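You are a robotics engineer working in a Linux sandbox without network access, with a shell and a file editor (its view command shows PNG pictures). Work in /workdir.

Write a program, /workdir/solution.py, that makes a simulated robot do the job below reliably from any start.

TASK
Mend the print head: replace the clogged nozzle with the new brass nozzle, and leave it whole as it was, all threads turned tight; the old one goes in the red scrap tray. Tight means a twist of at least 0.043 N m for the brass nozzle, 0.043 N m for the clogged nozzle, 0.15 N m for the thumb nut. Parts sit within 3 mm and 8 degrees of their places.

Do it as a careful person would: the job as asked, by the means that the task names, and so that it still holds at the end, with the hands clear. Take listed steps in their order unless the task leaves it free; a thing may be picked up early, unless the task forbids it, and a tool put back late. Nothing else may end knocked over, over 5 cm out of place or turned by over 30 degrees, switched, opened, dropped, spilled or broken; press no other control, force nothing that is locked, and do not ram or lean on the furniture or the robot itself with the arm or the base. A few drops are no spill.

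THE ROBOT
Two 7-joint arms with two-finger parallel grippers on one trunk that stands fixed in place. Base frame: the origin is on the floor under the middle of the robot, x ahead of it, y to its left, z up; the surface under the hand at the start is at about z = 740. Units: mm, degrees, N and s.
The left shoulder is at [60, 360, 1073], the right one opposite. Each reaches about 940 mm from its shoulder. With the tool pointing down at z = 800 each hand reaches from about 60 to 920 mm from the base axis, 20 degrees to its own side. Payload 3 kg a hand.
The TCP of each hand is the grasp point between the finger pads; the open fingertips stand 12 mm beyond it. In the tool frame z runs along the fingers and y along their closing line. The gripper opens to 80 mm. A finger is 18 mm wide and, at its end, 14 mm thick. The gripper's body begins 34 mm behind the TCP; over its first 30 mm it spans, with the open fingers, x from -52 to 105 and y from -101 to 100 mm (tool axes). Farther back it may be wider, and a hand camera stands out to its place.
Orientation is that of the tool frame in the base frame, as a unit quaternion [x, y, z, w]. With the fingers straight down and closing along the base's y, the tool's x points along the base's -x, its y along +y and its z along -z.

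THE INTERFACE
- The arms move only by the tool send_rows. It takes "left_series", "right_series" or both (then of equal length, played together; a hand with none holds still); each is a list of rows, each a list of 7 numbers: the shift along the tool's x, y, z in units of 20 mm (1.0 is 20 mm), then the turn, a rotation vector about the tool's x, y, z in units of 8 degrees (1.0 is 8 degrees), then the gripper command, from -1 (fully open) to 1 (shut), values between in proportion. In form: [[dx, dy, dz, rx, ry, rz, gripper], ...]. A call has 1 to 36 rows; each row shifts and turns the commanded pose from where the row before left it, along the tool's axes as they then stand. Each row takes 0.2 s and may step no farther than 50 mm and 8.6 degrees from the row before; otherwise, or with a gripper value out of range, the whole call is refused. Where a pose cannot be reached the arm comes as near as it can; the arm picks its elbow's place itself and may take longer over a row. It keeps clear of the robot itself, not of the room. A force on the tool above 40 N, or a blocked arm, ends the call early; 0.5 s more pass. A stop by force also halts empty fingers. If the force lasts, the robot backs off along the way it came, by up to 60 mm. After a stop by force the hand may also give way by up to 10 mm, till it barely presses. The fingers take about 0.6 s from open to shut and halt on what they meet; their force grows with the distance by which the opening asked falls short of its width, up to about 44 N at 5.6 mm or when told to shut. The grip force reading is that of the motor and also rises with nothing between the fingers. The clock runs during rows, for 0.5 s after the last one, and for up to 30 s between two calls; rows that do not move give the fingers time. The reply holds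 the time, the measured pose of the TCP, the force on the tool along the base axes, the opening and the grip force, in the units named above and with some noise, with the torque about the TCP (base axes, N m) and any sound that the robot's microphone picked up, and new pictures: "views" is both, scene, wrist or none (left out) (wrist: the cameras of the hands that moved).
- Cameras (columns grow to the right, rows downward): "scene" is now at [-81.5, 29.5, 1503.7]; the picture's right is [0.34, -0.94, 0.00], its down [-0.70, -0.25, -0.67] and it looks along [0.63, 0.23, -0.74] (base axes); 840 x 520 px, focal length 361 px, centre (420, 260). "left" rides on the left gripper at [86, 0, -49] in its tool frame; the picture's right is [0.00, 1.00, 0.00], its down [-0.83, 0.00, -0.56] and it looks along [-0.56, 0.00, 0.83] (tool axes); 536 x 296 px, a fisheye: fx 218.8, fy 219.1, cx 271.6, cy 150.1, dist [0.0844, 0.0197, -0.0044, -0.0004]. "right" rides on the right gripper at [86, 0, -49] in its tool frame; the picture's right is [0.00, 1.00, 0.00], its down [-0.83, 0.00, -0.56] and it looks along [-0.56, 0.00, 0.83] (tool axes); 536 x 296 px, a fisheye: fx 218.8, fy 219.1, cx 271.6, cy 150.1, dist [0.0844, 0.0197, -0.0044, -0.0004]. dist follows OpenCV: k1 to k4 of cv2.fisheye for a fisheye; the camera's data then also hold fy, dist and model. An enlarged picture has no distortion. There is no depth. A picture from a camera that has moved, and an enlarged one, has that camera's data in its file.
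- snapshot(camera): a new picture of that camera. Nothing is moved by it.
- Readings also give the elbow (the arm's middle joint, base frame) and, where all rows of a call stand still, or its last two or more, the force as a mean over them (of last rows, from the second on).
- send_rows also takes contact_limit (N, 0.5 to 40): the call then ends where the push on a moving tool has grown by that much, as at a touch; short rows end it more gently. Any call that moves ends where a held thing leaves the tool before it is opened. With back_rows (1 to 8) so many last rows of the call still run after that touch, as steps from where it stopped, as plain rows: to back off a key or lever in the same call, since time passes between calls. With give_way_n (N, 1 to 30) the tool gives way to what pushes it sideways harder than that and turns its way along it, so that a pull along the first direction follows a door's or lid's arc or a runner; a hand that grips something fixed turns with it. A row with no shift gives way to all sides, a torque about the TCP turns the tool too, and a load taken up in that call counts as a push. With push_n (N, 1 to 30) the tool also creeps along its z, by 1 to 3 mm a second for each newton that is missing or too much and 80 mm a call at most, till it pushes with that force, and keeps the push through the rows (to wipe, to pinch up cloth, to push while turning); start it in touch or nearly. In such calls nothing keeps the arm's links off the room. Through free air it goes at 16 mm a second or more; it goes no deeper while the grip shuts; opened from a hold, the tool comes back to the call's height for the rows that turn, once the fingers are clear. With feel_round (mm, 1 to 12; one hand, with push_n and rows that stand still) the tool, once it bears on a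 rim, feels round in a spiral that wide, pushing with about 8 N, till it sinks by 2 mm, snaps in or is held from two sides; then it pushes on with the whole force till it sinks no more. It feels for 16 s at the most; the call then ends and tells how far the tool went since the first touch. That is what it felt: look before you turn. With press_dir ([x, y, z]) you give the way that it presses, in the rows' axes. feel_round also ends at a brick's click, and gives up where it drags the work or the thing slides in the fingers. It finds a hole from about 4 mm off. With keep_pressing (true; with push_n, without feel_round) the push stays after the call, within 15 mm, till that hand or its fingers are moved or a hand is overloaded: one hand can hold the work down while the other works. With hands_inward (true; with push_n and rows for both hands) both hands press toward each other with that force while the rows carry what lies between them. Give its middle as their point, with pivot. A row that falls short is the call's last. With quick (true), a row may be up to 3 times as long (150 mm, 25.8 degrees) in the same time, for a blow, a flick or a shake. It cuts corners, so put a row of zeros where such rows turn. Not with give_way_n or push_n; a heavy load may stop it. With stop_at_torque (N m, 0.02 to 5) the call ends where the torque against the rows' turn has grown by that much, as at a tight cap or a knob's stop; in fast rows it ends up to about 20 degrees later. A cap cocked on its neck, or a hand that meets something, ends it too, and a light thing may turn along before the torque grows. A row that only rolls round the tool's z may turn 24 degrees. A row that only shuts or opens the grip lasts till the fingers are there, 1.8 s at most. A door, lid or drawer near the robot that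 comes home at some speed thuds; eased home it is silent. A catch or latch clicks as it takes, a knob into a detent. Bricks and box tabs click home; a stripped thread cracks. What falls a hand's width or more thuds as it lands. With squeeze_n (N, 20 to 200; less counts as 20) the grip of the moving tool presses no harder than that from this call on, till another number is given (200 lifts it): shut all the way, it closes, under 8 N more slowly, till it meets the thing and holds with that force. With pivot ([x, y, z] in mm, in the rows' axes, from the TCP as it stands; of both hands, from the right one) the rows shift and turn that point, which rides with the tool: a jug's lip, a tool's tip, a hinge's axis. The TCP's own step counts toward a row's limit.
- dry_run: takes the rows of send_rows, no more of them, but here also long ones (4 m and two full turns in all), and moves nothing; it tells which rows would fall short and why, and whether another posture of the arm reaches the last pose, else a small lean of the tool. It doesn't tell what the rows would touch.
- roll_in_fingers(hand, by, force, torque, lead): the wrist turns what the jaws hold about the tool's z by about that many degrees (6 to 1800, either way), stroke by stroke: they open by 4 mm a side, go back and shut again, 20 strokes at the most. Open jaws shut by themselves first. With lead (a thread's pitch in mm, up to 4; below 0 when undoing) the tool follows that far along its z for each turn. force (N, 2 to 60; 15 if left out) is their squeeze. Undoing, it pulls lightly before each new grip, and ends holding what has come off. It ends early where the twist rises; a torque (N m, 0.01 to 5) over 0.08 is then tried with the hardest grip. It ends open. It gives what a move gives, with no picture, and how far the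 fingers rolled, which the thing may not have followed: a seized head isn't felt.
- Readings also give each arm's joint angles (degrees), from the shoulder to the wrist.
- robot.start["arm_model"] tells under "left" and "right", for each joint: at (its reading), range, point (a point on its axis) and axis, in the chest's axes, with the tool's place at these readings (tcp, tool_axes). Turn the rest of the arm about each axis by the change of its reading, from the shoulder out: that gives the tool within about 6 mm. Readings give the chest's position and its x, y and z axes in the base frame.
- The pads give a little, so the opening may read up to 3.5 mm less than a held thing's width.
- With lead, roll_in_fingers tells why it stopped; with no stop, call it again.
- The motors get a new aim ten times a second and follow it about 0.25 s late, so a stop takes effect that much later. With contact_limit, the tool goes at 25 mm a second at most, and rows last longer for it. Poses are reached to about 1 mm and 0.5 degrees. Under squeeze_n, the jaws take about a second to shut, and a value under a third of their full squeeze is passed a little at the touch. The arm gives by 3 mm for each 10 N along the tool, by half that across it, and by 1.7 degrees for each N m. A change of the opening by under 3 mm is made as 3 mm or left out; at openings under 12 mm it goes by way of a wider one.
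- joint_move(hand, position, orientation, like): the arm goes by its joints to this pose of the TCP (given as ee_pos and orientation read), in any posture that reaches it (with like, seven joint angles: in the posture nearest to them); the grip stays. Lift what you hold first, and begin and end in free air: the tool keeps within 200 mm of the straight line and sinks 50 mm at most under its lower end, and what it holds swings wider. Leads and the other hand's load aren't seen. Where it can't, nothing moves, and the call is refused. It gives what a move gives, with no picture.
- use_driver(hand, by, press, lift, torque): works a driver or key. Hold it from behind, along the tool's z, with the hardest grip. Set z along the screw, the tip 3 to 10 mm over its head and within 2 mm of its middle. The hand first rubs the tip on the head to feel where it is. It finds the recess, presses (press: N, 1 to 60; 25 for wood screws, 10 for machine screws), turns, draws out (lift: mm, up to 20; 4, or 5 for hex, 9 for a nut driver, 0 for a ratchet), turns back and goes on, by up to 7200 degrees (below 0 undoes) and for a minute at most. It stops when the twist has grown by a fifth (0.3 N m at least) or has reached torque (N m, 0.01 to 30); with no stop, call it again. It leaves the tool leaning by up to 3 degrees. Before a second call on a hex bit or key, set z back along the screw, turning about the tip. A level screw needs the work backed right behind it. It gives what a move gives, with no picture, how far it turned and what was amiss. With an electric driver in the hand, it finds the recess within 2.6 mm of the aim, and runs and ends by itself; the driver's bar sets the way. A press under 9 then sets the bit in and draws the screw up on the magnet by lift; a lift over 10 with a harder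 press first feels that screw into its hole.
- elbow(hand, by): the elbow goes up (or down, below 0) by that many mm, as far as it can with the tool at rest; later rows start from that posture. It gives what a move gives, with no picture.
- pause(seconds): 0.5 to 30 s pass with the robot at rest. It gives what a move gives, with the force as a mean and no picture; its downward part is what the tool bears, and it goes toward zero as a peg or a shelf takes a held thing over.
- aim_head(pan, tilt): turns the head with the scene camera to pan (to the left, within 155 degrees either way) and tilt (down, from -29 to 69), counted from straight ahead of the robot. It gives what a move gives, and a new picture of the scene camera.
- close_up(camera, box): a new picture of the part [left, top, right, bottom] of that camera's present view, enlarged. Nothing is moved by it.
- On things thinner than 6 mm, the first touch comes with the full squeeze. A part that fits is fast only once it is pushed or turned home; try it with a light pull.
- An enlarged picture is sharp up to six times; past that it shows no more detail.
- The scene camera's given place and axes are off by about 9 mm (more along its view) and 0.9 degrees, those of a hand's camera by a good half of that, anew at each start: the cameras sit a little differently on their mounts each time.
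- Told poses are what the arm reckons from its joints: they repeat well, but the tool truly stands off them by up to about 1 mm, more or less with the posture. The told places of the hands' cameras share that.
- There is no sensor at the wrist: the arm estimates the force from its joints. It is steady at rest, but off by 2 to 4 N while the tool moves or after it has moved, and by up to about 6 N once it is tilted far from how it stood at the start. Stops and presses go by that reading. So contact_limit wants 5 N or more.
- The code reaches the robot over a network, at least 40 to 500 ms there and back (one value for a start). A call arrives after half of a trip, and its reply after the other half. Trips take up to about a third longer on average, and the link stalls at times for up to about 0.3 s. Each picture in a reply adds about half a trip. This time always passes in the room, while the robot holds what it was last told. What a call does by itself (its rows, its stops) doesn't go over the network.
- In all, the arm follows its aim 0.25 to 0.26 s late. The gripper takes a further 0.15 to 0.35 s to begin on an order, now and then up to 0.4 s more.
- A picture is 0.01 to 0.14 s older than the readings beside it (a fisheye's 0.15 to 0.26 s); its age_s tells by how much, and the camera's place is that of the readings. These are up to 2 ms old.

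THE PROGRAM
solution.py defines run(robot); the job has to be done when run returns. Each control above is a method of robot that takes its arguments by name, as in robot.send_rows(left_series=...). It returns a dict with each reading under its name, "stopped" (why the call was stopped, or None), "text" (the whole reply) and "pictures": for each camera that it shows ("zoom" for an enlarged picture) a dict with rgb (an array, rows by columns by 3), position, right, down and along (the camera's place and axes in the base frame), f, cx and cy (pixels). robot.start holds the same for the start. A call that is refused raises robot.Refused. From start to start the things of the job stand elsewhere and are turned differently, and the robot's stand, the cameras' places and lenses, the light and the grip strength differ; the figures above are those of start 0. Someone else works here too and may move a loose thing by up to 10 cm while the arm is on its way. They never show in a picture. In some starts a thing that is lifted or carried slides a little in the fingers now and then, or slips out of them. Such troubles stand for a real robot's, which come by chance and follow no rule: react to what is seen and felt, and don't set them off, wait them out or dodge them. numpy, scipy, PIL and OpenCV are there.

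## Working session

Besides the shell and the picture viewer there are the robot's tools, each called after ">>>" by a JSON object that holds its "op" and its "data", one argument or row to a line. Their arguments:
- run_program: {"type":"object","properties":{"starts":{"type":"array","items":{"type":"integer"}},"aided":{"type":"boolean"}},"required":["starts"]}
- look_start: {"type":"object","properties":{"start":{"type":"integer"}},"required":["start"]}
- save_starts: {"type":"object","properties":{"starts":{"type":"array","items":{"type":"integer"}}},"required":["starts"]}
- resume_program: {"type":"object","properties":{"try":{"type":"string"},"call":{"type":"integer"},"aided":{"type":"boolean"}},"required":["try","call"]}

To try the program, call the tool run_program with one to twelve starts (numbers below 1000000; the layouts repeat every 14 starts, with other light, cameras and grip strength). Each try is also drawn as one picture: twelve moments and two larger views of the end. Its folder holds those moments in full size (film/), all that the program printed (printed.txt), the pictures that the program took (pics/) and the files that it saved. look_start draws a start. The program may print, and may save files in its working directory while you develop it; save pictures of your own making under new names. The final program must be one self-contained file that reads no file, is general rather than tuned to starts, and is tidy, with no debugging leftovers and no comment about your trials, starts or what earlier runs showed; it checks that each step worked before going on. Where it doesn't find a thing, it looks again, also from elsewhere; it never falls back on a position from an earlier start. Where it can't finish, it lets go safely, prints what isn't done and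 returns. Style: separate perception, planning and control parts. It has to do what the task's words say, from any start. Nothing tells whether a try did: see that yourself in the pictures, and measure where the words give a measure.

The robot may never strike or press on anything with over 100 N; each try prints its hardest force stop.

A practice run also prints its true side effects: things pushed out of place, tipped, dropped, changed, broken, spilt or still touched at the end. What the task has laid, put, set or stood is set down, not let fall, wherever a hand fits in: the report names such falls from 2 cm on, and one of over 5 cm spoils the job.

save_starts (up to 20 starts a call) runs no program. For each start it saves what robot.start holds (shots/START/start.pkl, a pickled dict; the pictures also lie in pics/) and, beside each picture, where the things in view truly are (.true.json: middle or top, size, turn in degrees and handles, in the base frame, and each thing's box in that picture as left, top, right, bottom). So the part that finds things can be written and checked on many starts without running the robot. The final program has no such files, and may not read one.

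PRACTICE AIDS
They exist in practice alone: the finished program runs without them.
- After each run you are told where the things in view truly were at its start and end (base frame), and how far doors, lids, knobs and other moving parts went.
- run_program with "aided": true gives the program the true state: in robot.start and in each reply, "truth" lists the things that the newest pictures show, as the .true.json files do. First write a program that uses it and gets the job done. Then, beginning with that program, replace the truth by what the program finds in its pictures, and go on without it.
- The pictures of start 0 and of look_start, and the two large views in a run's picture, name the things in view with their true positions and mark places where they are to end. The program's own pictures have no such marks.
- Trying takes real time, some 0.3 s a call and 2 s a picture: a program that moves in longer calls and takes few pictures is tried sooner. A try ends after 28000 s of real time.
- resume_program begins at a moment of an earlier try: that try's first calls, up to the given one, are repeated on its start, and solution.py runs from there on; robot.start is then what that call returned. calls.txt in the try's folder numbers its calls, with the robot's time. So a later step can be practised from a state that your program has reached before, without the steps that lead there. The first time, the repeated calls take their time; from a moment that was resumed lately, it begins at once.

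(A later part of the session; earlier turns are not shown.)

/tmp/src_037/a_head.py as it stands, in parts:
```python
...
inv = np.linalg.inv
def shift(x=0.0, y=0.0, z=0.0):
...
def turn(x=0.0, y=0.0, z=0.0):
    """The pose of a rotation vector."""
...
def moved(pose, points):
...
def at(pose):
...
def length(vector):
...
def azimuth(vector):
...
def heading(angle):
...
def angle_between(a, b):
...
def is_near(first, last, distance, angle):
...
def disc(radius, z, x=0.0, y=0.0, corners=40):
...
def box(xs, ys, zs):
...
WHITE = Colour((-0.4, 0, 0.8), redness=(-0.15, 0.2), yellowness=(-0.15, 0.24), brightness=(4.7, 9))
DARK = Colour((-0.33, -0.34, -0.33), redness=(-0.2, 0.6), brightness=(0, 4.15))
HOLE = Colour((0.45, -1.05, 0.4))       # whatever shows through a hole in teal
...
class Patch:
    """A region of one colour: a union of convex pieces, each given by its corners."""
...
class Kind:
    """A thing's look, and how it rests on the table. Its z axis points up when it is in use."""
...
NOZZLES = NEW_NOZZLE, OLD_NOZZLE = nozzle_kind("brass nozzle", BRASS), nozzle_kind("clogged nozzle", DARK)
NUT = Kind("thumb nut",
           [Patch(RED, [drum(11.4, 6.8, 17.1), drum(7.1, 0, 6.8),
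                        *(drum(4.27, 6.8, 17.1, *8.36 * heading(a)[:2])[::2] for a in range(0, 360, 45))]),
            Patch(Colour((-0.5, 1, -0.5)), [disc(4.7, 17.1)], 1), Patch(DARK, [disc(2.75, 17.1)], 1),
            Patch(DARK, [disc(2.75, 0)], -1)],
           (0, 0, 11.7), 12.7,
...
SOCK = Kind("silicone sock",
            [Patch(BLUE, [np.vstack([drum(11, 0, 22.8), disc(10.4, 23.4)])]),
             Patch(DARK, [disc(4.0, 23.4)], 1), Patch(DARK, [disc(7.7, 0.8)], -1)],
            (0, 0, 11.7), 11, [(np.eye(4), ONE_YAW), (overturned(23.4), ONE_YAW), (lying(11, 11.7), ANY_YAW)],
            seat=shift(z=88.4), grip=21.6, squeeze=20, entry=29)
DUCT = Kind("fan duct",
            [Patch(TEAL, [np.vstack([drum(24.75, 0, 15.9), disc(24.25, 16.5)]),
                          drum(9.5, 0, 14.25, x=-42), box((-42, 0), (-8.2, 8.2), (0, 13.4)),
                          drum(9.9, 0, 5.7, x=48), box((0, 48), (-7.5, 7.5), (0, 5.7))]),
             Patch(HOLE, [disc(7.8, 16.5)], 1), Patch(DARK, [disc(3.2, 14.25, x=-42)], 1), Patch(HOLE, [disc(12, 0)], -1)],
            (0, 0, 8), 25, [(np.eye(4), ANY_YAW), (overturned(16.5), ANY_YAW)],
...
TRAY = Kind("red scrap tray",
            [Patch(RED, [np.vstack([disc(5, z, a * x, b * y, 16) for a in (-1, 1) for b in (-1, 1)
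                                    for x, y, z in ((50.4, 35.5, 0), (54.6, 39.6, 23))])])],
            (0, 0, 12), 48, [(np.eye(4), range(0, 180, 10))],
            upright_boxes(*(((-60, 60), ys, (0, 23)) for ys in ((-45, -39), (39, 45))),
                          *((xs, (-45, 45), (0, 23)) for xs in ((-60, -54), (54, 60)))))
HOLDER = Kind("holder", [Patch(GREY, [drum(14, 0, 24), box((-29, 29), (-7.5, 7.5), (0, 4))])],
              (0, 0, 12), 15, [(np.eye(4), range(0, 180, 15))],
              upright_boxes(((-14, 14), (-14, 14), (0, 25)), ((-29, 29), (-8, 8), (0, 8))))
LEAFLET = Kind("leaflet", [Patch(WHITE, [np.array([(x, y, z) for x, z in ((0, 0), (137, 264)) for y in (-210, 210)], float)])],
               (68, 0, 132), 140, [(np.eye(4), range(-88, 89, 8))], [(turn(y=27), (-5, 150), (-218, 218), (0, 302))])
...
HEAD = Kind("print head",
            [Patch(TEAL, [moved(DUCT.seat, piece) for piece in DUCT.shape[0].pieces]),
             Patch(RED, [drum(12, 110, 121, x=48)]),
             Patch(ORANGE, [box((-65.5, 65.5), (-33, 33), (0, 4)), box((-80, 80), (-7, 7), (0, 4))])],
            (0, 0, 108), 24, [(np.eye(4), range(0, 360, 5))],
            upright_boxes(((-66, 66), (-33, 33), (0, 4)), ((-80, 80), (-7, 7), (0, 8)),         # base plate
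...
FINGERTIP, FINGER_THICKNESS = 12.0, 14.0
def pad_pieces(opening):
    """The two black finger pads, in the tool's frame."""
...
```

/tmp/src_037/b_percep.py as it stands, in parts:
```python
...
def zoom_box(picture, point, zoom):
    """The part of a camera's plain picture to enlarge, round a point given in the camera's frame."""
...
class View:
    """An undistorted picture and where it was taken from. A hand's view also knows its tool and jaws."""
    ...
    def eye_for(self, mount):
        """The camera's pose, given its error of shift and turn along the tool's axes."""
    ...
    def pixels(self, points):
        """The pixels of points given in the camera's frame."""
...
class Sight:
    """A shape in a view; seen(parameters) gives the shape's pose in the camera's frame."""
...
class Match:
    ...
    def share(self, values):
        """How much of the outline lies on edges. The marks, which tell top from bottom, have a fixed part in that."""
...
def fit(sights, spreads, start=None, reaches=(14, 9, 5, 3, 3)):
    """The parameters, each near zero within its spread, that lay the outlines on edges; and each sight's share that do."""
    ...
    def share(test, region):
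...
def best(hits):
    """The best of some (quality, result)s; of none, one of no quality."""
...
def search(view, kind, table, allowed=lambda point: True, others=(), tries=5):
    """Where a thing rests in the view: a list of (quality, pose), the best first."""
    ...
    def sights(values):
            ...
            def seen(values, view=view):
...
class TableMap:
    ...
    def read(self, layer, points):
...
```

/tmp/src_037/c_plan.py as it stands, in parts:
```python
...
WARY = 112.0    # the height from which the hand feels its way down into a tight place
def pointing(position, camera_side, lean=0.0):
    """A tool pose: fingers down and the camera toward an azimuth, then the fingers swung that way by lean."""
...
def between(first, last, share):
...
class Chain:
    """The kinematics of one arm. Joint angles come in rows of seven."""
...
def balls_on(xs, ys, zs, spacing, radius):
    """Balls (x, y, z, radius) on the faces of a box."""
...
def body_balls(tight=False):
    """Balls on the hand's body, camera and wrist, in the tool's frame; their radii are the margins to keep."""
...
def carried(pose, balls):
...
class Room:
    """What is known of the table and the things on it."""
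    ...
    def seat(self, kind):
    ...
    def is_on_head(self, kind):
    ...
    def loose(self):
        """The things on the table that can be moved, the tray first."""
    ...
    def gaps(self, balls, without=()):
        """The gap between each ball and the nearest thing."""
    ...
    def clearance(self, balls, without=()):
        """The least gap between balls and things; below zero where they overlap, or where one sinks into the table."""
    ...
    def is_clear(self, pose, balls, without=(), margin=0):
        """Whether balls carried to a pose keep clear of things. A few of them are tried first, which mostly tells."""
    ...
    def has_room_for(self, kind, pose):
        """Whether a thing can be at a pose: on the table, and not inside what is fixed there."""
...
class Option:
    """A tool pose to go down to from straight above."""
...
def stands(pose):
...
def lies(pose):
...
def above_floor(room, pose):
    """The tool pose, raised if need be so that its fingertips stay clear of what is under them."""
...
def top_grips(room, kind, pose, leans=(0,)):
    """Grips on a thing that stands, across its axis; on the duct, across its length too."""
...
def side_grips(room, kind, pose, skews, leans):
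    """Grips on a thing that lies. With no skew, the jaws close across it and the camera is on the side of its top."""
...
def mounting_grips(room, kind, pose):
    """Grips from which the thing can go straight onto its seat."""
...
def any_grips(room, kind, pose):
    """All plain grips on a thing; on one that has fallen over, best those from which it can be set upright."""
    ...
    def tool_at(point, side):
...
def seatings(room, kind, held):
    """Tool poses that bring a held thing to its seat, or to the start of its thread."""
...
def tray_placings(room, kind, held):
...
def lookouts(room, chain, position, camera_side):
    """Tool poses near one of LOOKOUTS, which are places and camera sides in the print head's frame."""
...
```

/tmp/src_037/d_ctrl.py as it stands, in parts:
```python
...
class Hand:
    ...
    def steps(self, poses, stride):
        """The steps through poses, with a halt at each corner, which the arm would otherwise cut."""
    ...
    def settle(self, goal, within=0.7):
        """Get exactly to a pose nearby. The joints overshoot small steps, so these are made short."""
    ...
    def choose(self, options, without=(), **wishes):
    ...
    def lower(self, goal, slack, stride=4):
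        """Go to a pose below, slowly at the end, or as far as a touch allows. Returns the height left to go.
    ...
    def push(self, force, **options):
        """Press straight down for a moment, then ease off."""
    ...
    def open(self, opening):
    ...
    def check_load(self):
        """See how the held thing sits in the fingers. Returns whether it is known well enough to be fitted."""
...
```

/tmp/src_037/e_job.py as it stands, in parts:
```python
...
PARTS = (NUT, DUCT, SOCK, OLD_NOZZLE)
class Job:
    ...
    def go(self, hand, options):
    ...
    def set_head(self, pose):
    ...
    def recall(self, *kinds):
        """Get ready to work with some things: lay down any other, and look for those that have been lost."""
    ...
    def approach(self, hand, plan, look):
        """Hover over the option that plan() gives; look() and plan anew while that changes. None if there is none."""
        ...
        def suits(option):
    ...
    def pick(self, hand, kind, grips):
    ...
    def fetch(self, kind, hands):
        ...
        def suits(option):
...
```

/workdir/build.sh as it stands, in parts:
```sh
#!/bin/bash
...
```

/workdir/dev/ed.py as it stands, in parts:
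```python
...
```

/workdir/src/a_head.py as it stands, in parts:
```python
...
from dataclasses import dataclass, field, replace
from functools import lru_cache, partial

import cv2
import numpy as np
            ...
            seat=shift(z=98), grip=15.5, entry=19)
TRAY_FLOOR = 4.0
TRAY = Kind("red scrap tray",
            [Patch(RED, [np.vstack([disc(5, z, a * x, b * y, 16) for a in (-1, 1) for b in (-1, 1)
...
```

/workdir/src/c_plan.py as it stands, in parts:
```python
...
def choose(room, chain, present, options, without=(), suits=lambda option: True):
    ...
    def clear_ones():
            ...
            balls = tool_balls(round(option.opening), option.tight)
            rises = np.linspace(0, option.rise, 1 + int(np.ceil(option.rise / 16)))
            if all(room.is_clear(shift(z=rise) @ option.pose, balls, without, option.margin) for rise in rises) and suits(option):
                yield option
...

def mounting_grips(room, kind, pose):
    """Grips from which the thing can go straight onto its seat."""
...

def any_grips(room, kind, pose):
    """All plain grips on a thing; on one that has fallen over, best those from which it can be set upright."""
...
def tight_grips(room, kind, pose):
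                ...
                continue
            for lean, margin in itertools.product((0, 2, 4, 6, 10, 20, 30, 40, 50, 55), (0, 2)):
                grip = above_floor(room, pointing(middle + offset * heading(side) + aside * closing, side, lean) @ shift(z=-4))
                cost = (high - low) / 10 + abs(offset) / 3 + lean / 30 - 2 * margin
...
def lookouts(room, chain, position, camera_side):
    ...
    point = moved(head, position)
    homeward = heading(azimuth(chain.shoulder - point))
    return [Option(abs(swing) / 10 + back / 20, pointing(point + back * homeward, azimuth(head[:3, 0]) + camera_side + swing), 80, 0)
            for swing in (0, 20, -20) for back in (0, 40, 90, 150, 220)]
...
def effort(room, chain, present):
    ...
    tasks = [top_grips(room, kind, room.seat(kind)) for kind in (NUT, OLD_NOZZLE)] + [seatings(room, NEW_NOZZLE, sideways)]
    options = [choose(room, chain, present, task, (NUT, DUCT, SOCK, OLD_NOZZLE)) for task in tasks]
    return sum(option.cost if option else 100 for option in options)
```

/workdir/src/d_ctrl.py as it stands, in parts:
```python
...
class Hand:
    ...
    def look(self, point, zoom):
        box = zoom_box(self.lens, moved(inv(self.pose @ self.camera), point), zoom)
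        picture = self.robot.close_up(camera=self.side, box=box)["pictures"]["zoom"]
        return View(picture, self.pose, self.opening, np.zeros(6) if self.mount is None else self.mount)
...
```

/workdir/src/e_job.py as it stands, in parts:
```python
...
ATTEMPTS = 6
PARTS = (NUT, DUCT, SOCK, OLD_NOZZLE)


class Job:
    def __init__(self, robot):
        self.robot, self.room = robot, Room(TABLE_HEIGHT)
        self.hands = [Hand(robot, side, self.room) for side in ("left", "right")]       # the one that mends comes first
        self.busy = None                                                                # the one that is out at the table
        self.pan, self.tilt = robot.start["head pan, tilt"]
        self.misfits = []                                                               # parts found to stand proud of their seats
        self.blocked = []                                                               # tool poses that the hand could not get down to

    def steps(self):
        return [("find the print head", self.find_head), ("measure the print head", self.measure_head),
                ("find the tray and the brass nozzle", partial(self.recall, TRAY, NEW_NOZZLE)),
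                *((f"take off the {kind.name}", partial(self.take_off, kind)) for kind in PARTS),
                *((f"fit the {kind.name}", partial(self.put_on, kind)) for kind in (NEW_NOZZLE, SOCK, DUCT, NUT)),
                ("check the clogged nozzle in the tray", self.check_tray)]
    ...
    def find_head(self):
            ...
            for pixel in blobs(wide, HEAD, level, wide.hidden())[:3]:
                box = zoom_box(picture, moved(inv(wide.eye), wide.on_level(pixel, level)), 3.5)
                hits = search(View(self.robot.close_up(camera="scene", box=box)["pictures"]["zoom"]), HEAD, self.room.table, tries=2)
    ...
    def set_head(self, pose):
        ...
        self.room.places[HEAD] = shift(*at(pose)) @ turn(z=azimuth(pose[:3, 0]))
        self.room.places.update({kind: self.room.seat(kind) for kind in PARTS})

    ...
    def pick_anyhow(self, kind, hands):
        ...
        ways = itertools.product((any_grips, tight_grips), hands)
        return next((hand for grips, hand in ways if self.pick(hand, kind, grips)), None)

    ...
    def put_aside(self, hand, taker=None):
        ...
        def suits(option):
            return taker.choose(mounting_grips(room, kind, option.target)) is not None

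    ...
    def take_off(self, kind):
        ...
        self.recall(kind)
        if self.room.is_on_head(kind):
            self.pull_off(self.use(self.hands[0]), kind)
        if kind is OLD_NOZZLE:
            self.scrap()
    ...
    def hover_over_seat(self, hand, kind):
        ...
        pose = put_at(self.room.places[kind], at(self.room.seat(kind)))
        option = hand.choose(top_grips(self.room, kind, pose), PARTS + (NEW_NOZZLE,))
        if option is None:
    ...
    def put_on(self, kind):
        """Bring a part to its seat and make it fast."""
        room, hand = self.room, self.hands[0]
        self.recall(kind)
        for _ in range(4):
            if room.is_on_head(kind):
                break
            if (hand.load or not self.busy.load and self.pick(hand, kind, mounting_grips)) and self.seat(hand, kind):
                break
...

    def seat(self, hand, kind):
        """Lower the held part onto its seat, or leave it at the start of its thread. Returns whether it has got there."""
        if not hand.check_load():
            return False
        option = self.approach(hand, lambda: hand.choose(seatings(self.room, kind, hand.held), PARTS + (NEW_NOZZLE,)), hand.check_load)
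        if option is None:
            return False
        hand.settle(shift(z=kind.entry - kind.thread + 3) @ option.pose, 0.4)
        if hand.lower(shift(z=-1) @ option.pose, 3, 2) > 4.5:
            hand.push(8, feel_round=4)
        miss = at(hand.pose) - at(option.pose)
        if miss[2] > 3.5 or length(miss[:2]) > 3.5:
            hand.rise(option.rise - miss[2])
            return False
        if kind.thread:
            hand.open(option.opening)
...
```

```bash
cd /workdir && python - <<'E'
exec(open('dev/ed.py').read())
swap('c_plan','def mounting_grips(','def any_grips(','''def mounting_grips(chain, room, kind, pose):
    """Grips from which an arm can take the thing straight onto its seat. The duct sits only one way round."""
    if kind in NOZZLES:
        return side_grips(room, kind, pose, (0,), (-10, -5, 0, -17, -24)) if lies(pose) else []
    grips = top_grips(room, kind, pose) if stands(pose) else []
    if kind is not DUCT:
        return grips
    seats = [choose(room, chain, chain.zero, seatings(room, kind, inv(grip.pose) @ pose), PARTS) for grip in grips]
    return [replace(grip, cost=grip.cost + seat.cost) for grip, seat in zip(grips, seats) if seat]


''')
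sub('a_head','TRAY_FLOOR = 4.0\n','PARTS = (NUT, DUCT, SOCK, *NOZZLES)\nTRAY_FLOOR = 4.0\n')
sub('c_plan','''    options = [choose(room, chain, present, task, (NUT, DUCT, SOCK, OLD_NOZZLE)) for task in tasks]''','''    options = [choose(room, chain, present, task, PARTS) for task in tasks]''')
sub('e_job','PARTS = (NUT, DUCT, SOCK, OLD_NOZZLE)\n','TAKEN_OFF, FITTED = (NUT, DUCT, SOCK, OLD_NOZZLE), (NEW_NOZZLE, SOCK, DUCT, NUT)\n',
 'partial(self.take_off, kind)) for kind in PARTS)','partial(self.take_off, kind)) for kind in TAKEN_OFF)',
 'for kind in (NEW_NOZZLE, SOCK, DUCT, NUT)),','for kind in FITTED),',
 '{kind: self.room.seat(kind) for kind in PARTS}','{kind: self.room.seat(kind) for kind in TAKEN_OFF}',
 'top_grips(self.room, kind, pose), PARTS + (NEW_NOZZLE,))','top_grips(self.room, kind, pose), PARTS)',
 'taker.choose(mounting_grips(room, kind, option.target))','taker.choose(mounting_grips(taker.chain, room, kind, option.target))',
 '''        room, hand = self.room, self.hands[0]
        self.recall(kind)
''','''        room, hand = self.room, self.hands[0]
        grips = partial(mounting_grips, hand.chain)
        self.recall(kind)
''','self.pick(hand, kind, mounting_grips))','self.pick(hand, kind, grips))')
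swap('e_job','    def seat(self, hand, kind):','        miss = at(hand.pose)','''    def seat(self, hand, kind):
        """Lower the held part onto its seat, or leave it at the start of its thread. Returns whether it got there."""
        def plan():
            return hand.choose(seatings(self.room, kind, hand.held), PARTS)

        option = hand.check_load() and self.approach(hand, plan, hand.check_load)
        if not option:
            return False
        way_in = kind.entry - kind.thread
        hand.settle(shift(z=way_in + 3) @ option.pose, 0.4)
        left = hand.lower(shift(z=-1) @ option.pose, 3, 2)
        if left > 4.5:
            in_bore = kind in NOZZLES and left < way_in - 4
            hand.push(8, **{} if in_bore else {"feel_round": 4})
''')
E
grep -n "PARTS" src/*.py | cut -c1-150; awk 'length>120{print FILENAME":"FNR": "$0}' src/*.py | cut -c5-
```

```text
src/a_head.py:196:PARTS = (NUT, DUCT, SOCK, *NOZZLES)
src/c_plan.py:326:    seats = [choose(room, chain, chain.zero, seatings(room, kind, inv(grip.pose) @ pose), PARTS) for grip in grips]
src/c_plan.py:470:    options = [choose(room, chain, present, task, PARTS) for task in tasks]
src/e_job.py:353:        option = hand.choose(top_grips(self.room, kind, pose), PARTS)
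src/e_job.py:410:            return hand.choose(seatings(self.room, kind, hand.held), PARTS)
a_head.py:192:              Patch(HOLE, [disc(7.8, 16.5)], 1), Patch(DARK, [disc(3.2, 14.25, x=-42)], 1), Patch(HOLE, [disc(12, 0)], -1)],
a_head.py:194:             upright_boxes(((-24, 24), (-24, 24), (0, 16.5)), ((-52, 0), (-10, 10), (0, 14.3)), ((0, 58), (-10, 10), (0, 6))),
a_head.py:207: LEAFLET = Kind("leaflet", [Patch(WHITE, [np.array([(x, y, z) for x, z in ((0, 0), (137, 264)) for y in (-210, 210)], float)])],
b_percep.py:154:         return np.sum(self.sight.view.pixels(moved(self.sight.seen(values), self.points)) * self.normals, axis=1) - self.goals
b_percep.py:164:     """The parameters, each near zero within its spread, that lay the outlines on edges; and each sight's share that do."""
b_percep.py:356:     return Sight(view, [Patch(DARK, pad_pieces(view.opening))], lambda values: inv(view.eye_for(values[:6])) @ view.tool,
b_percep.py:377:     values, shares = max((fit(sights(values), spreads, np.r_[values[:12], yaw], reaches=(6, 4, 3, 3)) for yaw in (-15, 0, 15)),
c_plan.py:85:         """The roll about the tool's z that leaves the last joint room for a half turn that way, well within its range."""
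c_plan.py:116:     return np.vstack([body_balls(tight), *(balls_on((-9, 9), side * (opening / 2 + np.array(ys)), zs, 3 if tight else 7, 2)
c_plan.py:147:         return kind in self.places and length(moved(inv(self.seat(kind)), moved(self.places[kind], kind.middle))[:2]) < 10 \
c_plan.py:152:         return [kind for kind in (TRAY, DUCT, SOCK, NUT, *NOZZLES) if kind in self.places and (kind is TRAY or not self.is_on_head(kind))]
c_plan.py:157:         return [other for other in self.loose() if other not in (kind, TRAY) and self.gaps(ball, set(self.places) - {other})[0] < 30]
c_plan.py:176:         """Convex pieces to leave out of pictures when looking for a thing on the table: other things, and its own seat."""
c_plan.py:196:         return all(self.clearance(carried(pose, some), without) > margin for some in (balls[::1 + len(balls) // 300], balls))
c_plan.py:230:     """The cheapest option that suits and that the arm reaches with the hand clear of things all the way down, or None."""
c_plan.py:236:             if all(room.is_clear(shift(z=rise) @ option.pose, balls, without, option.margin) for rise in rises) and suits(option):
c_plan.py:269:         across = [pose @ between(inv(poses[0]) @ ends[0], inv(poses[-1]) @ ends[1], share) for pose, share in zip(poses, shares)]
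c_plan.py:271:         legs = [between(a, b, share) for a, b in ((start, climbs[0]), (climbs[0], ends[0]), (ends[1], climbs[1]), (climbs[1], goal))
c_plan.py:301:     return [Option(abs(lean) / 10 + extra, above_floor(room, pointing(pad, side, lean) @ shift(z=-7)), 2 * kind.radius + play)
c_plan.py:341:     """Grips with little room round the hand; also those in which one finger of the wide open hand draws the thing in."""
c_plan.py:352:                 grip = above_floor(room, pointing(middle + offset * heading(side) + aside * closing, side, lean) @ shift(z=-4))
c_plan.py:361:         tools = (above_floor(room, pointing(point * (1, 1, 0), side, lean) @ shift(z=-FINGERTIP)) for lean in (*range(12), 15, 20, 30))
c_plan.py:374:         path = list(itertools.takewhile(lambda tool: tool is not None, (tool_at(start + way * course, side) for way in range(0, 46, 3))))
c_plan.py:377:             options.append(Option(abs(offset) / 8 - len(path) / 2 - freedom / 4, path[0], 80, WARY, target=path[-1], tight=True))
c_plan.py:412:     """Tool poses that set a held thing down at one of the (cost, spot)s; a nozzle best with its tip toward the robot."""
c_plan.py:422:             options.append(Option(cost + extra, above_floor(room, step @ tool), 2 * kind.radius + 12, target=step @ target))
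c_plan.py:447: LOOKOUTS = (((0, 60, 285), 90), ((40, -10, 215), 0), ((-40, -10, 215), 180), ((200, 50, 230), 90), ((-200, 50, 230), 90))
c_plan.py:455:     return [Option(abs(swing) / 10 + back / 20, pointing(point + back * homeward, azimuth(head[:3, 0]) + camera_side + swing), 80, 0)
c_plan.py:469:     tasks = [top_grips(room, kind, room.seat(kind)) for kind in (NUT, OLD_NOZZLE)] + [seatings(room, NEW_NOZZLE, sideways)]
d_ctrl.py:118:         The force reading jumps as the arm starts to move, so a touch more than slack above the goal is felt for twice."""
d_ctrl.py:154:         """Turn what is between the jaws along its thread by one turn, in (1) or out (-1). Returns why that stopped, if it did.
d_ctrl.py:175:         """Screw in the part between the open jaws from a height. Returns whether it has stood the torque, twice in a row."""
e_job.py:15:         self.busy = None                                                                # the one that is out at the table
e_job.py:17:         self.misfits = []                                                               # parts found to stand proud of their seats
e_job.py:18:         self.blocked = []                                                               # tool poses that the hand could not get down to
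e_job.py:89:                 hits = search(View(self.robot.close_up(camera="scene", box=box)["pictures"]["zoom"]), HEAD, self.room.table, tries=2)
e_job.py:222:         """Look at a thing on the table; again if it is off the middle of the view, and for it if it is no longer there."""
e_job.py:231:         hits = [(quality - 0.1 * (hit[:3, 2] @ pose[:3, 2] < -0.5), hit) for quality, hit in hits if room.has_room_for(kind, hit)]
e_job.py:251:             if option and is_near(hand.pose, option.hover, 6, 8) and (hand.load or abs(option.opening - hand.order) < 3):
e_job.py:257:         """Bring the open hand down to a thing on the table, by one of options(its pose). Returns that option, if any."""
e_job.py:263:             return None if self.room.is_on_head(kind) else hand.choose(options(self.room.places[kind]), [kind], suits=suits)
e_job.py:383:                 self.fetch(OLD_NOZZLE, sorted(self.hands, key=lambda hand: length(at(room.places[TRAY]) - hand.chain.shoulder)))
e_job.py:385:             if not self.set_down(hand, lambda: hand.choose(tray_placings(room, OLD_NOZZLE, hand.held)), partial(self.locate, hand, TRAY)):
e_job.py:462:             self.go(self.busy, lookouts(room, self.busy.chain, moved(inv(room.places[HEAD]), at(room.places[TRAY])) + (0, -20, 215), 90))
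```

```bash
cd /workdir && python - <<'E'
exec(open('dev/ed.py').read())
sub('a_head',
'''             Patch(HOLE, [disc(7.8, 16.5)], 1), Patch(DARK, [disc(3.2, 14.25, x=-42)], 1), Patch(HOLE, [disc(12, 0)], -1)],''',
'''             Patch(HOLE, [disc(7.8, 16.5)], 1), Patch(DARK, [disc(3.2, 14.25, x=-42)], 1),
             Patch(HOLE, [disc(12, 0)], -1)],''',
'''((-52, 0), (-10, 10), (0, 14.3)), ((0, 58), (-10, 10), (0, 6))),''','''((-52, 0), (-10, 10), (0, 14.3)),
                          ((0, 58), (-10, 10), (0, 6))),''',
'''LEAFLET = Kind("leaflet", [Patch(WHITE, [np.array([(x, y, z) for x, z in ((0, 0), (137, 264)) for y in (-210, 210)], float)])],
               (68, 0, 132), 140, [(np.eye(4), range(-88, 89, 8))], [(turn(y=27), (-5, 150), (-218, 218), (0, 302))])''',
'''LEAFLET = Kind("leaflet",
               [Patch(WHITE, [np.vstack([box((0,), (-210, 210), (0,)), box((137,), (-210, 210), (264,))])])],
               (68, 0, 132), 140, [(np.eye(4), range(-88, 89, 8))], [(turn(y=27), (-5, 150), (-218, 218), (0, 302))])''')
sub('b_percep',
'''        return np.sum(self.sight.view.pixels(moved(self.sight.seen(values), self.points)) * self.normals, axis=1) - self.goals''',
'''        pixels = self.sight.view.pixels(moved(self.sight.seen(values), self.points))
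        return np.sum(pixels * self.normals, axis=1) - self.goals''',
'''"""The parameters, each near zero within its spread, that lay the outlines on edges; and each sight's share that do."""''',
'''"""The parameters, each near zero within its spread, that lay the outlines on edges; and each sight's share."""''',
'''    return Sight(view, [Patch(DARK, pad_pieces(view.opening))], lambda values: inv(view.eye_for(values[:6])) @ view.tool,
                 np.zeros(view.rgb.shape[:2], np.uint8))''',
'''    return Sight(view, [Patch(DARK, pad_pieces(view.opening))],
                 lambda values: inv(view.eye_for(values[:6])) @ view.tool, np.zeros(view.rgb.shape[:2], np.uint8))''',
'''    values, shares = max((fit(sights(values), spreads, np.r_[values[:12], yaw], reaches=(6, 4, 3, 3)) for yaw in (-15, 0, 15)),
                         key=lambda result: result[1].sum())''',
'''    results = [fit(sights(values), spreads, np.r_[values[:12], yaw], reaches=(6, 4, 3, 3)) for yaw in NUT.spins]
    values, shares = max(results, key=lambda result: result[1].sum())''')
sub('c_plan',
'''"""The roll about the tool's z that leaves the last joint room for a half turn that way, well within its range."""''',
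'''"""The roll about the tool's z that leaves the last joint room for a half turn that way."""''',
'''    return np.vstack([body_balls(tight), *(balls_on((-9, 9), side * (opening / 2 + np.array(ys)), zs, 3 if tight else 7, 2)
                                           for side in (-1, 1) for ys, zs in levels)])''',
'''    fingers = [balls_on((-9, 9), side * (opening / 2 + np.array(ys)), zs, 3 if tight else 7, 2)
               for side in (-1, 1) for ys, zs in levels]
    return np.vstack([body_balls(tight), *fingers])''',
'''        return kind in self.places and length(moved(inv(self.seat(kind)), moved(self.places[kind], kind.middle))[:2]) < 10 \\
            and self.places[kind][2, 3] > self.table + 60''',
'''        if kind.seat is None or kind not in self.places:
            return False
        aside = moved(inv(self.seat(kind)) @ self.places[kind], kind.middle)[:2]
        return length(aside) < 10 and self.places[kind][2, 3] > self.table + 60''',
'''        return [kind for kind in (TRAY, DUCT, SOCK, NUT, *NOZZLES) if kind in self.places and (kind is TRAY or not self.is_on_head(kind))]''',
'''        return [kind for kind in (TRAY, *PARTS) if kind in self.places and not self.is_on_head(kind)]''',
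'''        return [other for other in self.loose() if other not in (kind, TRAY) and self.gaps(ball, set(self.places) - {other})[0] < 30]''',
'''        return [other for other in self.loose()
                if other not in (kind, TRAY) and self.gaps(ball, set(self.places) - {other})[0] < 30]''',
'''"""Convex pieces to leave out of pictures when looking for a thing on the table: other things, and its own seat."""''',
'''"""Convex pieces to leave out of pictures in looking for a thing on the table: the others, and its seat."""''',
'''        return all(self.clearance(carried(pose, some), without) > margin for some in (balls[::1 + len(balls) // 300], balls))''',
'''        few = balls[::1 + len(balls) // 300]
        return all(self.clearance(carried(pose, some), without) > margin for some in (few, balls))''',
'''"""The cheapest option that suits and that the arm reaches with the hand clear of things all the way down, or None."""''',
'''"""The cheapest option that suits and that the arm reaches, clear of things all the way down. Or None."""''',
'''            rises = np.linspace(0, option.rise, 1 + int(np.ceil(option.rise / 16)))
            if all(room.is_clear(shift(z=rise) @ option.pose, balls, without, option.margin) for rise in rises) and suits(option):''',
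'''            way = (shift(z=rise) @ option.pose for rise in np.linspace(0, option.rise, 1 + ceil(option.rise / 16)))
            if all(room.is_clear(pose, balls, without, option.margin) for pose in way) and suits(option):''',
'''        across = [pose @ between(inv(poses[0]) @ ends[0], inv(poses[-1]) @ ends[1], share) for pose, share in zip(poses, shares)]''',
'''        errors = inv(poses[0]) @ ends[0], inv(poses[-1]) @ ends[1]
        across = [pose @ between(*errors, share) for pose, share in zip(poses, shares)]''',
'''        legs = [between(a, b, share) for a, b in ((start, climbs[0]), (climbs[0], ends[0]), (ends[1], climbs[1]), (climbs[1], goal))
''','''        legs = [between(a, b, share)
                for a, b in ((start, climbs[0]), (climbs[0], ends[0]), (ends[1], climbs[1]), (climbs[1], goal))
''',
'''    return [Option(abs(lean) / 10 + extra, above_floor(room, pointing(pad, side, lean) @ shift(z=-7)), 2 * kind.radius + play)
            for side in sides for lean in leans for play, extra in ((12, 0), (7, 3))]''',
'''    grips = [(lean, above_floor(room, pointing(pad, side, lean) @ shift(z=-7))) for side in sides for lean in leans]
    return [Option(abs(lean) / 10 + extra, grip, 2 * kind.radius + play)
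            for lean, grip in grips for play, extra in ((12, 0), (7, 3))]''',
'''"""Grips with little room round the hand; also those in which one finger of the wide open hand draws the thing in."""''',
'''"""Grips with little room round the hand; also those in which a finger of the wide open hand draws the thing in."""''',
'''            for lean, margin in itertools.product((0, 2, 4, 6, 10, 20, 30, 40, 50, 55), (0, 2)):
                grip = above_floor(room, pointing(middle + offset * heading(side) + aside * closing, side, lean) @ shift(z=-4))''',
'''            pad = middle + offset * heading(side) + aside * closing
            for lean, margin in itertools.product((0, 2, 4, 6, 10, 20, 30, 40, 50, 55), (0, 2)):
                grip = above_floor(room, pointing(pad, side, lean) @ shift(z=-4))''',
'''        tools = (above_floor(room, pointing(point * (1, 1, 0), side, lean) @ shift(z=-FINGERTIP)) for lean in (*range(12), 15, 20, 30))''',
'''        tools = (above_floor(room, pointing(point * (1, 1, 0), side, lean) @ shift(z=-FINGERTIP))
                 for lean in (*range(12), 15, 20, 30))''',
'''        path = list(itertools.takewhile(lambda tool: tool is not None, (tool_at(start + way * course, side) for way in range(0, 46, 3))))''',
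'''        stations = (tool_at(start + way * course, side) for way in range(0, 46, 3))
        path = list(itertools.takewhile(lambda tool: tool is not None, stations))''',
'''            options.append(Option(abs(offset) / 8 - len(path) / 2 - freedom / 4, path[0], 80, WARY, target=path[-1], tight=True))''',
'''            cost = abs(offset) / 8 - len(path) / 2 - freedom / 4
            options.append(Option(cost, path[0], 80, WARY, target=path[-1], tight=True))''',
'''"""Tool poses that set a held thing down at one of the (cost, spot)s; a nozzle best with its tip toward the robot."""''',
'''"""Tool poses that set a held thing down at one of the (cost, spot)s; a nozzle best pointing at the robot."""''',
'''            options.append(Option(cost + extra, above_floor(room, step @ tool), 2 * kind.radius + 12, target=step @ target))''',
'''            pose = above_floor(room, step @ tool)
            options.append(Option(cost + extra, pose, 2 * kind.radius + 12, target=step @ target))''',
'''((-40, -10, 215), 180), ((200, 50, 230), 90)''','''((-40, -10, 215), 180),
            ((200, 50, 230), 90)''',
'''    homeward = heading(azimuth(chain.shoulder - point))
    return [Option(abs(swing) / 10 + back / 20, pointing(point + back * homeward, azimuth(head[:3, 0]) + camera_side + swing), 80, 0)''',
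'''    homeward, side = heading(azimuth(chain.shoulder - point)), azimuth(head[:3, 0]) + camera_side
    return [Option(abs(swing) / 10 + back / 20, pointing(point + back * homeward, side + swing), 80, 0)''',
'''    tasks = [top_grips(room, kind, room.seat(kind)) for kind in (NUT, OLD_NOZZLE)] + [seatings(room, NEW_NOZZLE, sideways)]
''','''    tasks = [top_grips(room, kind, room.seat(kind)) for kind in (NUT, OLD_NOZZLE)]
    tasks.append(seatings(room, NEW_NOZZLE, sideways))
''')
sub('a_head','from functools import lru_cache, partial\n','from functools import lru_cache, partial\nfrom math import ceil\n',
 'PARTS = (NUT, DUCT, SOCK, *NOZZLES)','PARTS = (DUCT, SOCK, NUT, *NOZZLES)')
sub('d_ctrl',
'''        The force reading jumps as the arm starts to move, so a touch more than slack above the goal is felt for twice."""''',
'''        The force reading jumps as the arm starts off, so a touch more than slack above the goal is felt for twice."""''',
'''        """Turn what is between the jaws along its thread by one turn, in (1) or out (-1). Returns why that stopped, if it did.

        The wrist is first wound back and centred over the place, so that the strokes need no swing of the elbow."""''',
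'''        """Give what is between the jaws one turn, in (1) or out (-1). Returns why that stopped, if it did.

        The wrist is first wound back and centred over the place, so that the strokes need no swing of the elbow."""''',
'''"""Screw in the part between the open jaws from a height. Returns whether it has stood the torque, twice in a row."""''',
'''"""Screw in the part between the open jaws from a height. Returns whether it stood the torque twice running."""''')
swap('e_job','''        self.hands = [Hand(robot''','''    def steps(self):''','''        self.hands = [Hand(robot, side, self.room) for side in ("left", "right")]   # the one that mends comes first
        self.busy = None        # the hand that is out at the table
        self.misfits = []       # parts found to stand proud of their seats
        self.blocked = []       # tool poses that a hand could not get down to
        self.pan, self.tilt = robot.start["head pan, tilt"]

''')
sub('e_job',
'''                hits = search(View(self.robot.close_up(camera="scene", box=box)["pictures"]["zoom"]), HEAD, self.room.table, tries=2)
                if hits and hits[0][0] > 0.3:
                    self.set_head(hits[0][1])''',
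'''                close = View(self.robot.close_up(camera="scene", box=part)["pictures"]["zoom"])
                quality, head = best(search(close, HEAD, self.room.table, tries=2))
                if quality > 0.3:
                    self.set_head(head)''',
'''                box = zoom_box(picture,''','''                part = zoom_box(picture,''',
'''"""Look at a thing on the table; again if it is off the middle of the view, and for it if it is no longer there."""''',
'''"""Look at a thing on the table; again if it is off the view's middle, and for it if it is no longer there."""''',
'''        hits = [(quality - 0.1 * (hit[:3, 2] @ pose[:3, 2] < -0.5), hit) for quality, hit in hits if room.has_room_for(kind, hit)]
        quality, pose = best(hits)''',
'''        quality, pose = best((quality - 0.1 * (angle_between(hit[:3, 2], pose[:3, 2]) > 120), hit)
                             for quality, hit in hits if room.has_room_for(kind, hit))''',
'''            if option and is_near(hand.pose, option.hover, 6, 8) and (hand.load or abs(option.opening - hand.order) < 3):
                hand.settle(option.hover)
                return option''',
'''            jaws_fit = option and (hand.load or abs(option.opening - hand.order) < 3)
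            if jaws_fit and is_near(hand.pose, option.hover, 6, 8):
                hand.settle(option.hover)
                return option''',
'''"""Bring the open hand down to a thing on the table, by one of options(its pose). Returns that option, if any."""''',
'''"""Bring the open hand down to a thing on the table by one of options(its pose). Returns which, if any."""''',
'''            return None if self.room.is_on_head(kind) else hand.choose(options(self.room.places[kind]), [kind], suits=suits)''',
'''            if self.room.is_on_head(kind):
                return None
            return hand.choose(options(self.room.places[kind]), [kind], suits=suits)''',
'''                self.fetch(OLD_NOZZLE, sorted(self.hands, key=lambda hand: length(at(room.places[TRAY]) - hand.chain.shoulder)))
            hand = self.busy
            if not self.set_down(hand, lambda: hand.choose(tray_placings(room, OLD_NOZZLE, hand.held)), partial(self.locate, hand, TRAY)):''',
'''                tray = at(room.places[TRAY])
                self.fetch(OLD_NOZZLE, sorted(self.hands, key=lambda hand: length(tray - hand.chain.shoulder)))
            hand = self.busy
            if not self.set_down(hand, lambda: hand.choose(tray_placings(room, OLD_NOZZLE, hand.held)),
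                                 partial(self.locate, hand, TRAY)):''',
'''            self.go(self.busy, lookouts(room, self.busy.chain, moved(inv(room.places[HEAD]), at(room.places[TRAY])) + (0, -20, 215), 90))''',
'''            tray = moved(inv(room.places[HEAD]), at(room.places[TRAY]))
            self.go(self.busy, lookouts(room, self.busy.chain, tray + (0, -20, 215), 90))''')
sub('d_ctrl','''        box = zoom_box(self.lens, moved(inv(self.pose @ self.camera), point), zoom)
        picture = self.robot.close_up(camera=self.side, box=box)''','''        part = zoom_box(self.lens, moved(inv(self.pose @ self.camera), point), zoom)
        picture = self.robot.close_up(camera=self.side, box=part)''')
E
./build.sh; awk 'length>120{print FILENAME":"FNR": "$0}' src/*.py | cut -c5-; python - <<'E'
import importlib.util,numpy as np,pickle,time
src=''.join(open(f'/workdir/src/{n}.py').read() for n in ('a_head','b_percep','c_plan','d_ctrl','e_job'))
import types,sys
m=types.ModuleType('m'); sys.modules['m']=m; exec(src,m.__dict__); globals().update(m.__dict__)
d=pickle.load(open('/workdir/runs/038_start89/dump_365_setback.pkl','rb')); st=pickle.load(open('/workdir/runs/038_start89/start.pkl','rb'))
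K={k.name:k for k in (*PARTS,TRAY,HOLDER,LEAFLET,HEAD)}
room=Room(d['table']); room.places={K[a]:b for a,b in d['places'].items()}
ch=Chain(st,'left'); t=time.time()
for g in mounting_grips(ch,room,DUCT,room.places[DUCT]): print(round(g.cost,2),at(g.pose).round(),azimuth(g.pose[:3,0]),azimuth(room.places[DUCT][:3,0]))
print(time.time()-t,[k.name for k in room.loose()]); print(LEAFLET.corners)
E
```

```text
1924 solution.py
0.76 [676.  86. 755.] -30.5980505298482 -30.5980505298482
3.76 [676.  86. 755.] -30.5980505298482 -30.5980505298482
0.07802128791809082 ['red scrap tray', 'fan duct', 'thumb nut', 'clogged nozzle']
[[   0. -210.    0.]
 [   0.  210.    0.]
 [ 137. -210.  264.]
 [ 137.  210.  264.]]
```

>>> {"op": "run_program", "data": {
  "starts": [89,82,94,95,96,97,98,99,100,101,102,103],
  "aided": true
}}

```text
start 89: the program ran to its end; ended at 1210 s after 419 calls; force stops 0; side effects: none; picture: runs/039_start89/film.png
truly, at the start (base frame, mm): fan duct middle [780.0, 53.0, 846.0], turned -90.0 degrees; brass nozzle middle [659.0, 108.0, 746.0], turned -82.0 degrees; thumb nut middle [780.0, 98.0, 852.0], turned -90.0 degrees; red scrap tray top [765.0, 280.0, 744.0], turned -105.0 degrees
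truly, at the end (base frame, mm): fan duct middle [780.0, 53.0, 846.0], turned -90.0 degrees; brass nozzle middle [780.0, 50.0, 839.0], turned -104.0 degrees; thumb nut middle [780.0, 98.0, 852.0], turned 34.0 degrees; clogged nozzle middle [765.0, 285.0, 751.0], turned 179.0 degrees; red scrap tray top [765.0, 280.0, 744.0], turned -105.0 degrees
[419] The print head is mended.
calls 419 time 1210.1 cpu 30

start 82: the program ran to its end; ended at 1252 s after 422 calls; force stops 0; side effects: none; picture: runs/039_start82/film.png
truly, at the start (base frame, mm): fan duct middle [730.0, -47.0, 846.0], turned -90.0 degrees; brass nozzle middle [819.0, 24.0, 746.0], turned -93.0 degrees; thumb nut middle [730.0, -2.0, 852.0], turned -90.0 degrees; red scrap tray top [692.0, 146.0, 744.0], turned -67.0 degrees; red scrap tray middle [692.0, 146.0, 751.0], turned -67.0 degrees
truly, at the end (base frame, mm): fan duct middle [730.0, -47.0, 846.0], turned -90.0 degrees; brass nozzle middle [730.0, -50.0, 839.0], turned -152.0 degrees; thumb nut middle [730.0, -2.0, 852.0], turned 51.0 degrees; clogged nozzle middle [695.0, 142.0, 751.0], turned -58.0 degrees; red scrap tray top [692.0, 146.0, 744.0], turned -67.0 degrees
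[422] The print head is mended.
calls 422 time 1251.5 cpu 26

start 94: the program ran to its end; ended at 1038 s after 414 calls; force stops 1, the hardest at 40 N; side effects: none; picture: runs/039_start94/film.png
truly, at the start (base frame, mm): fan duct middle [780.0, 103.0, 846.0], turned -90.0 degrees; brass nozzle middle [708.0, 26.0, 746.0], turned -45.0 degrees; thumb nut middle [780.0, 148.0, 852.0], turned -90.0 degrees; red scrap tray top [703.0, 294.0, 744.0], turned -81.0 degrees; red scrap tray middle [703.0, 294.0, 751.0], turned -81.0 degrees
truly, at the end (base frame, mm): fan duct middle [780.0, 103.0, 846.0], turned -90.0 degrees; brass nozzle middle [780.0, 100.0, 839.0], turned -139.0 degrees; thumb nut middle [780.0, 148.0, 852.0], turned -122.0 degrees; clogged nozzle middle [709.0, 298.0, 751.0], turned 120.0 degrees; red scrap tray top [703.0, 294.0, 744.0], turned -81.0 degrees
[414] The print head is mended.
calls 414 time 1037.6 cpu 27

start 95: the program ran to its end; ended at 1145 s after 419 calls; force stops 0; side effects: none; picture: runs/039_start95/film.png
truly, at the start (base frame, mm): fan duct middle [549.0, 412.0, 846.0], turned -45.0 degrees; brass nozzle middle [526.0, 312.0, 746.0], turned -77.0 degrees; thumb nut middle [517.0, 444.0, 852.0], turned -45.0 degrees; red scrap tray top [717.0, 367.0, 744.0], turned 0.0 degrees
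truly, at the end (base frame, mm): fan duct middle [549.0, 413.0, 846.0], turned -45.0 degrees; brass nozzle middle [551.0, 410.0, 839.0], turned -72.0 degrees; silicone sock middle [551.0, 410.0, 840.0], turned -4.0 degrees; thumb nut middle [517.0, 444.0, 852.0], turned -22.0 degrees; clogged nozzle middle [721.0, 371.0, 751.0], turned 150.0 degrees; red scrap tray top [717.0, 367.0, 744.0], turned 0.0 degrees
[419] The print head is mended.
calls 419 time 1144.9 cpu 27

start 96: the program ran to its end; ended at 1291 s after 440 calls; force stops 0; side effects: none; picture: runs/039_start96/film.png
truly, at the start (base frame, mm): fan duct middle [730.0, -47.0, 846.0], turned -90.0 degrees; brass nozzle middle [819.0, 24.0, 746.0], turned -93.0 degrees; thumb nut middle [730.0, -2.0, 852.0], turned -90.0 degrees; red scrap tray top [692.0, 146.0, 744.0], turned -67.0 degrees; red scrap tray middle [692.0, 146.0, 751.0], turned -67.0 degrees
truly, at the end (base frame, mm): fan duct middle [730.0, -47.0, 846.0], turned -90.0 degrees; brass nozzle middle [730.0, -50.0, 839.0], turned 170.0 degrees; thumb nut middle [730.0, -2.0, 852.0], turned -118.0 degrees; clogged nozzle middle [681.0, 129.0, 751.0], turned -29.0 degrees; red scrap tray top [693.0, 146.0, 744.0], turned -67.0 degrees
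[440] The print head is mended.
calls 440 time 1291.2 cpu 28

start 97: the program ran to its end; ended at 1192 s after 405 calls; force stops 0; side effects: none; picture: runs/039_start97/film.png
truly, at the start (base frame, mm): fan duct middle [680.0, 3.0, 846.0], turned -90.0 degrees; brass nozzle middle [588.0, -166.0, 746.0], turned 137.0 degrees; thumb nut middle [680.0, 48.0, 852.0], turned -90.0 degrees; red scrap tray top [629.0, 159.0, 744.0], turned 44.0 degrees; red scrap tray middle [629.0, 159.0, 751.0], turned 44.0 degrees
truly, at the end (base frame, mm): fan duct middle [680.0, 3.0, 846.0], turned -90.0 degrees; brass nozzle middle [680.0, 0.0, 839.0], turned -158.0 degrees; thumb nut middle [680.0, 48.0, 852.0], turned 53.0 degrees; clogged nozzle middle [629.0, 161.0, 751.0], turned 122.0 degrees; red scrap tray top [629.0, 159.0, 744.0], turned 44.0 degrees
[405] The print head is mended.
calls 405 time 1191.5 cpu 19

start 98: the program ran to its end; ended at 1089 s after 413 calls; force stops 0; side effects: none; picture: runs/039_start98/film.png
truly, at the start (base frame, mm): fan duct middle [680.0, 103.0, 846.0], turned -90.0 degrees; brass nozzle middle [575.0, 117.0, 746.0], turned -143.0 degrees; thumb nut middle [680.0, 148.0, 852.0], turned -90.0 degrees; red scrap tray top [669.0, 293.0, 744.0], turned -59.0 degrees; red scrap tray middle [669.0, 293.0, 751.0], turned -59.0 degrees
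truly, at the end (base frame, mm): fan duct middle [680.0, 103.0, 846.0], turned -90.0 degrees; brass nozzle middle [680.0, 100.0, 839.0], turned -113.0 degrees; thumb nut middle [680.0, 148.0, 852.0], turned 72.0 degrees; clogged nozzle middle [671.0, 294.0, 751.0], turned 120.0 degrees; red scrap tray top [669.0, 293.0, 744.0], turned -59.0 degrees
[413] The print head is mended.
calls 413 time 1089.5 cpu 27

start 99: the program ran to its end; ended at 1076 s after 412 calls; force stops 0; side effects: none; picture: runs/039_start99/film.png
truly, at the start (base frame, mm): fan duct middle [680.0, 53.0, 846.0], turned -90.0 degrees; brass nozzle middle [580.0, -33.0, 746.0], turned -104.0 degrees; silicone sock middle [680.0, 50.0, 840.0], turned -90.0 degrees; thumb nut middle [680.0, 98.0, 852.0], turned -90.0 degrees; red scrap tray top [746.0, 204.0, 744.0], turned 170.0 degrees; red scrap tray middle [746.0, 204.0, 751.0], turned 170.0 degrees
truly, at the end (base frame, mm): fan duct middle [680.0, 53.0, 846.0], turned -90.0 degrees; brass nozzle middle [680.0, 50.0, 839.0], turned -119.0 degrees; silicone sock middle [680.0, 50.0, 840.0], turned -43.0 degrees; thumb nut middle [680.0, 98.0, 852.0], turned 60.0 degrees; clogged nozzle middle [740.0, 203.0, 750.0], turned 150.0 degrees; red scrap tray top [747.0, 204.0, 744.0], turned 170.0 degrees
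[412] The print head is mended.
calls 412 time 1076.0 cpu 25

start 100: the program ran to its end; ended at 1173 s after 390 calls; force stops 0; side effects: none; picture: runs/039_start100/film.png
truly, at the start (base frame, mm): fan duct middle [680.0, 103.0, 846.0], turned -90.0 degrees; brass nozzle middle [772.0, 28.0, 746.0], turned 20.0 degrees; silicone sock middle [680.0, 100.0, 840.0], turned -90.0 degrees; thumb nut middle [680.0, 148.0, 852.0], turned -90.0 degrees; red scrap tray top [587.0, 240.0, 744.0], turned -88.0 degrees; red scrap tray middle [587.0, 240.0, 751.0], turned -88.0 degrees
truly, at the end (base frame, mm): fan duct middle [680.0, 103.0, 846.0], turned -90.0 degrees; thumb nut middle [680.0, 148.0, 852.0], turned 21.0 degrees; clogged nozzle middle [586.0, 240.0, 751.0], turned 118.0 degrees; red scrap tray top [587.0, 240.0, 744.0], turned -88.0 degrees
[390] The print head is mended.
calls 390 time 1173.1 cpu 18

start 101: the program ran to its end; ended at 1218 s after 402 calls; force stops 0; side effects: none; picture: runs/039_start101/film.png
truly, at the start (base frame, mm): fan duct middle [730.0, 3.0, 846.0], turned -90.0 degrees; brass nozzle middle [693.0, -147.0, 746.0], turned -84.0 degrees; thumb nut middle [730.0, 48.0, 852.0], turned -90.0 degrees; red scrap tray top [751.0, 150.0, 744.0], turned -161.0 degrees; red scrap tray middle [751.0, 150.0, 751.0], turned -161.0 degrees
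truly, at the end (base frame, mm): fan duct middle [730.0, 3.0, 846.0], turned -90.0 degrees; brass nozzle middle [730.0, 0.0, 839.0], turned 164.0 degrees; thumb nut middle [730.0, 48.0, 852.0], turned 84.0 degrees; clogged nozzle middle [750.0, 148.0, 751.0], turned 179.0 degrees; red scrap tray top [752.0, 150.0, 744.0], turned -161.0 degrees
[402] The print head is mended.
calls 402 time 1217.5 cpu 28

start 102: the program ran to its end; ended at 1173 s after 458 calls; force stops 0; side effects: none; picture: runs/039_start102/film.png
truly, at the start (base frame, mm): fan duct middle [730.0, 53.0, 846.0], turned -90.0 degrees; brass nozzle middle [798.0, -153.0, 746.0], turned -140.0 degrees; thumb nut middle [730.0, 98.0, 852.0], turned -90.0 degrees; red scrap tray top [851.0, -51.0, 744.0], turned -12.0 degrees; red scrap tray middle [851.0, -51.0, 751.0], turned -12.0 degrees
truly, at the end (base frame, mm): fan duct middle [730.0, 53.0, 846.0], turned -90.0 degrees; brass nozzle middle [730.0, 50.0, 839.0], turned 145.0 degrees; thumb nut middle [730.0, 98.0, 852.0], turned 88.0 degrees; clogged nozzle middle [820.0, -46.0, 751.0], turned -89.0 degrees; red scrap tray top [851.0, -50.0, 744.0], turned -12.0 degrees
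[458] The print head is mended.
calls 458 time 1173.0 cpu 26

start 103: the program ran to its end; ended at 1226 s after 417 calls; force stops 0; side effects: none; picture: runs/039_start103/film.png
truly, at the start (base frame, mm): fan duct middle [780.0, 53.0, 846.0], turned -90.0 degrees; brass nozzle middle [659.0, 108.0, 746.0], turned -82.0 degrees; thumb nut middle [780.0, 98.0, 852.0], turned -90.0 degrees; red scrap tray top [765.0, 280.0, 744.0], turned -105.0 degrees; red scrap tray middle [765.0, 280.0, 751.0], turned -105.0 degrees
truly, at the end (base frame, mm): fan duct middle [780.0, 52.0, 846.0], turned -90.0 degrees; brass nozzle middle [780.0, 50.0, 839.0], turned -162.0 degrees; thumb nut middle [780.0, 98.0, 852.0], turned 6.0 degrees; clogged nozzle middle [764.0, 282.0, 750.0], turned 177.0 degrees; red scrap tray top [765.0, 280.0, 744.0], turned -105.0 degrees
[417] The print head is mended.
calls 417 time 1225.9 cpu 19
```

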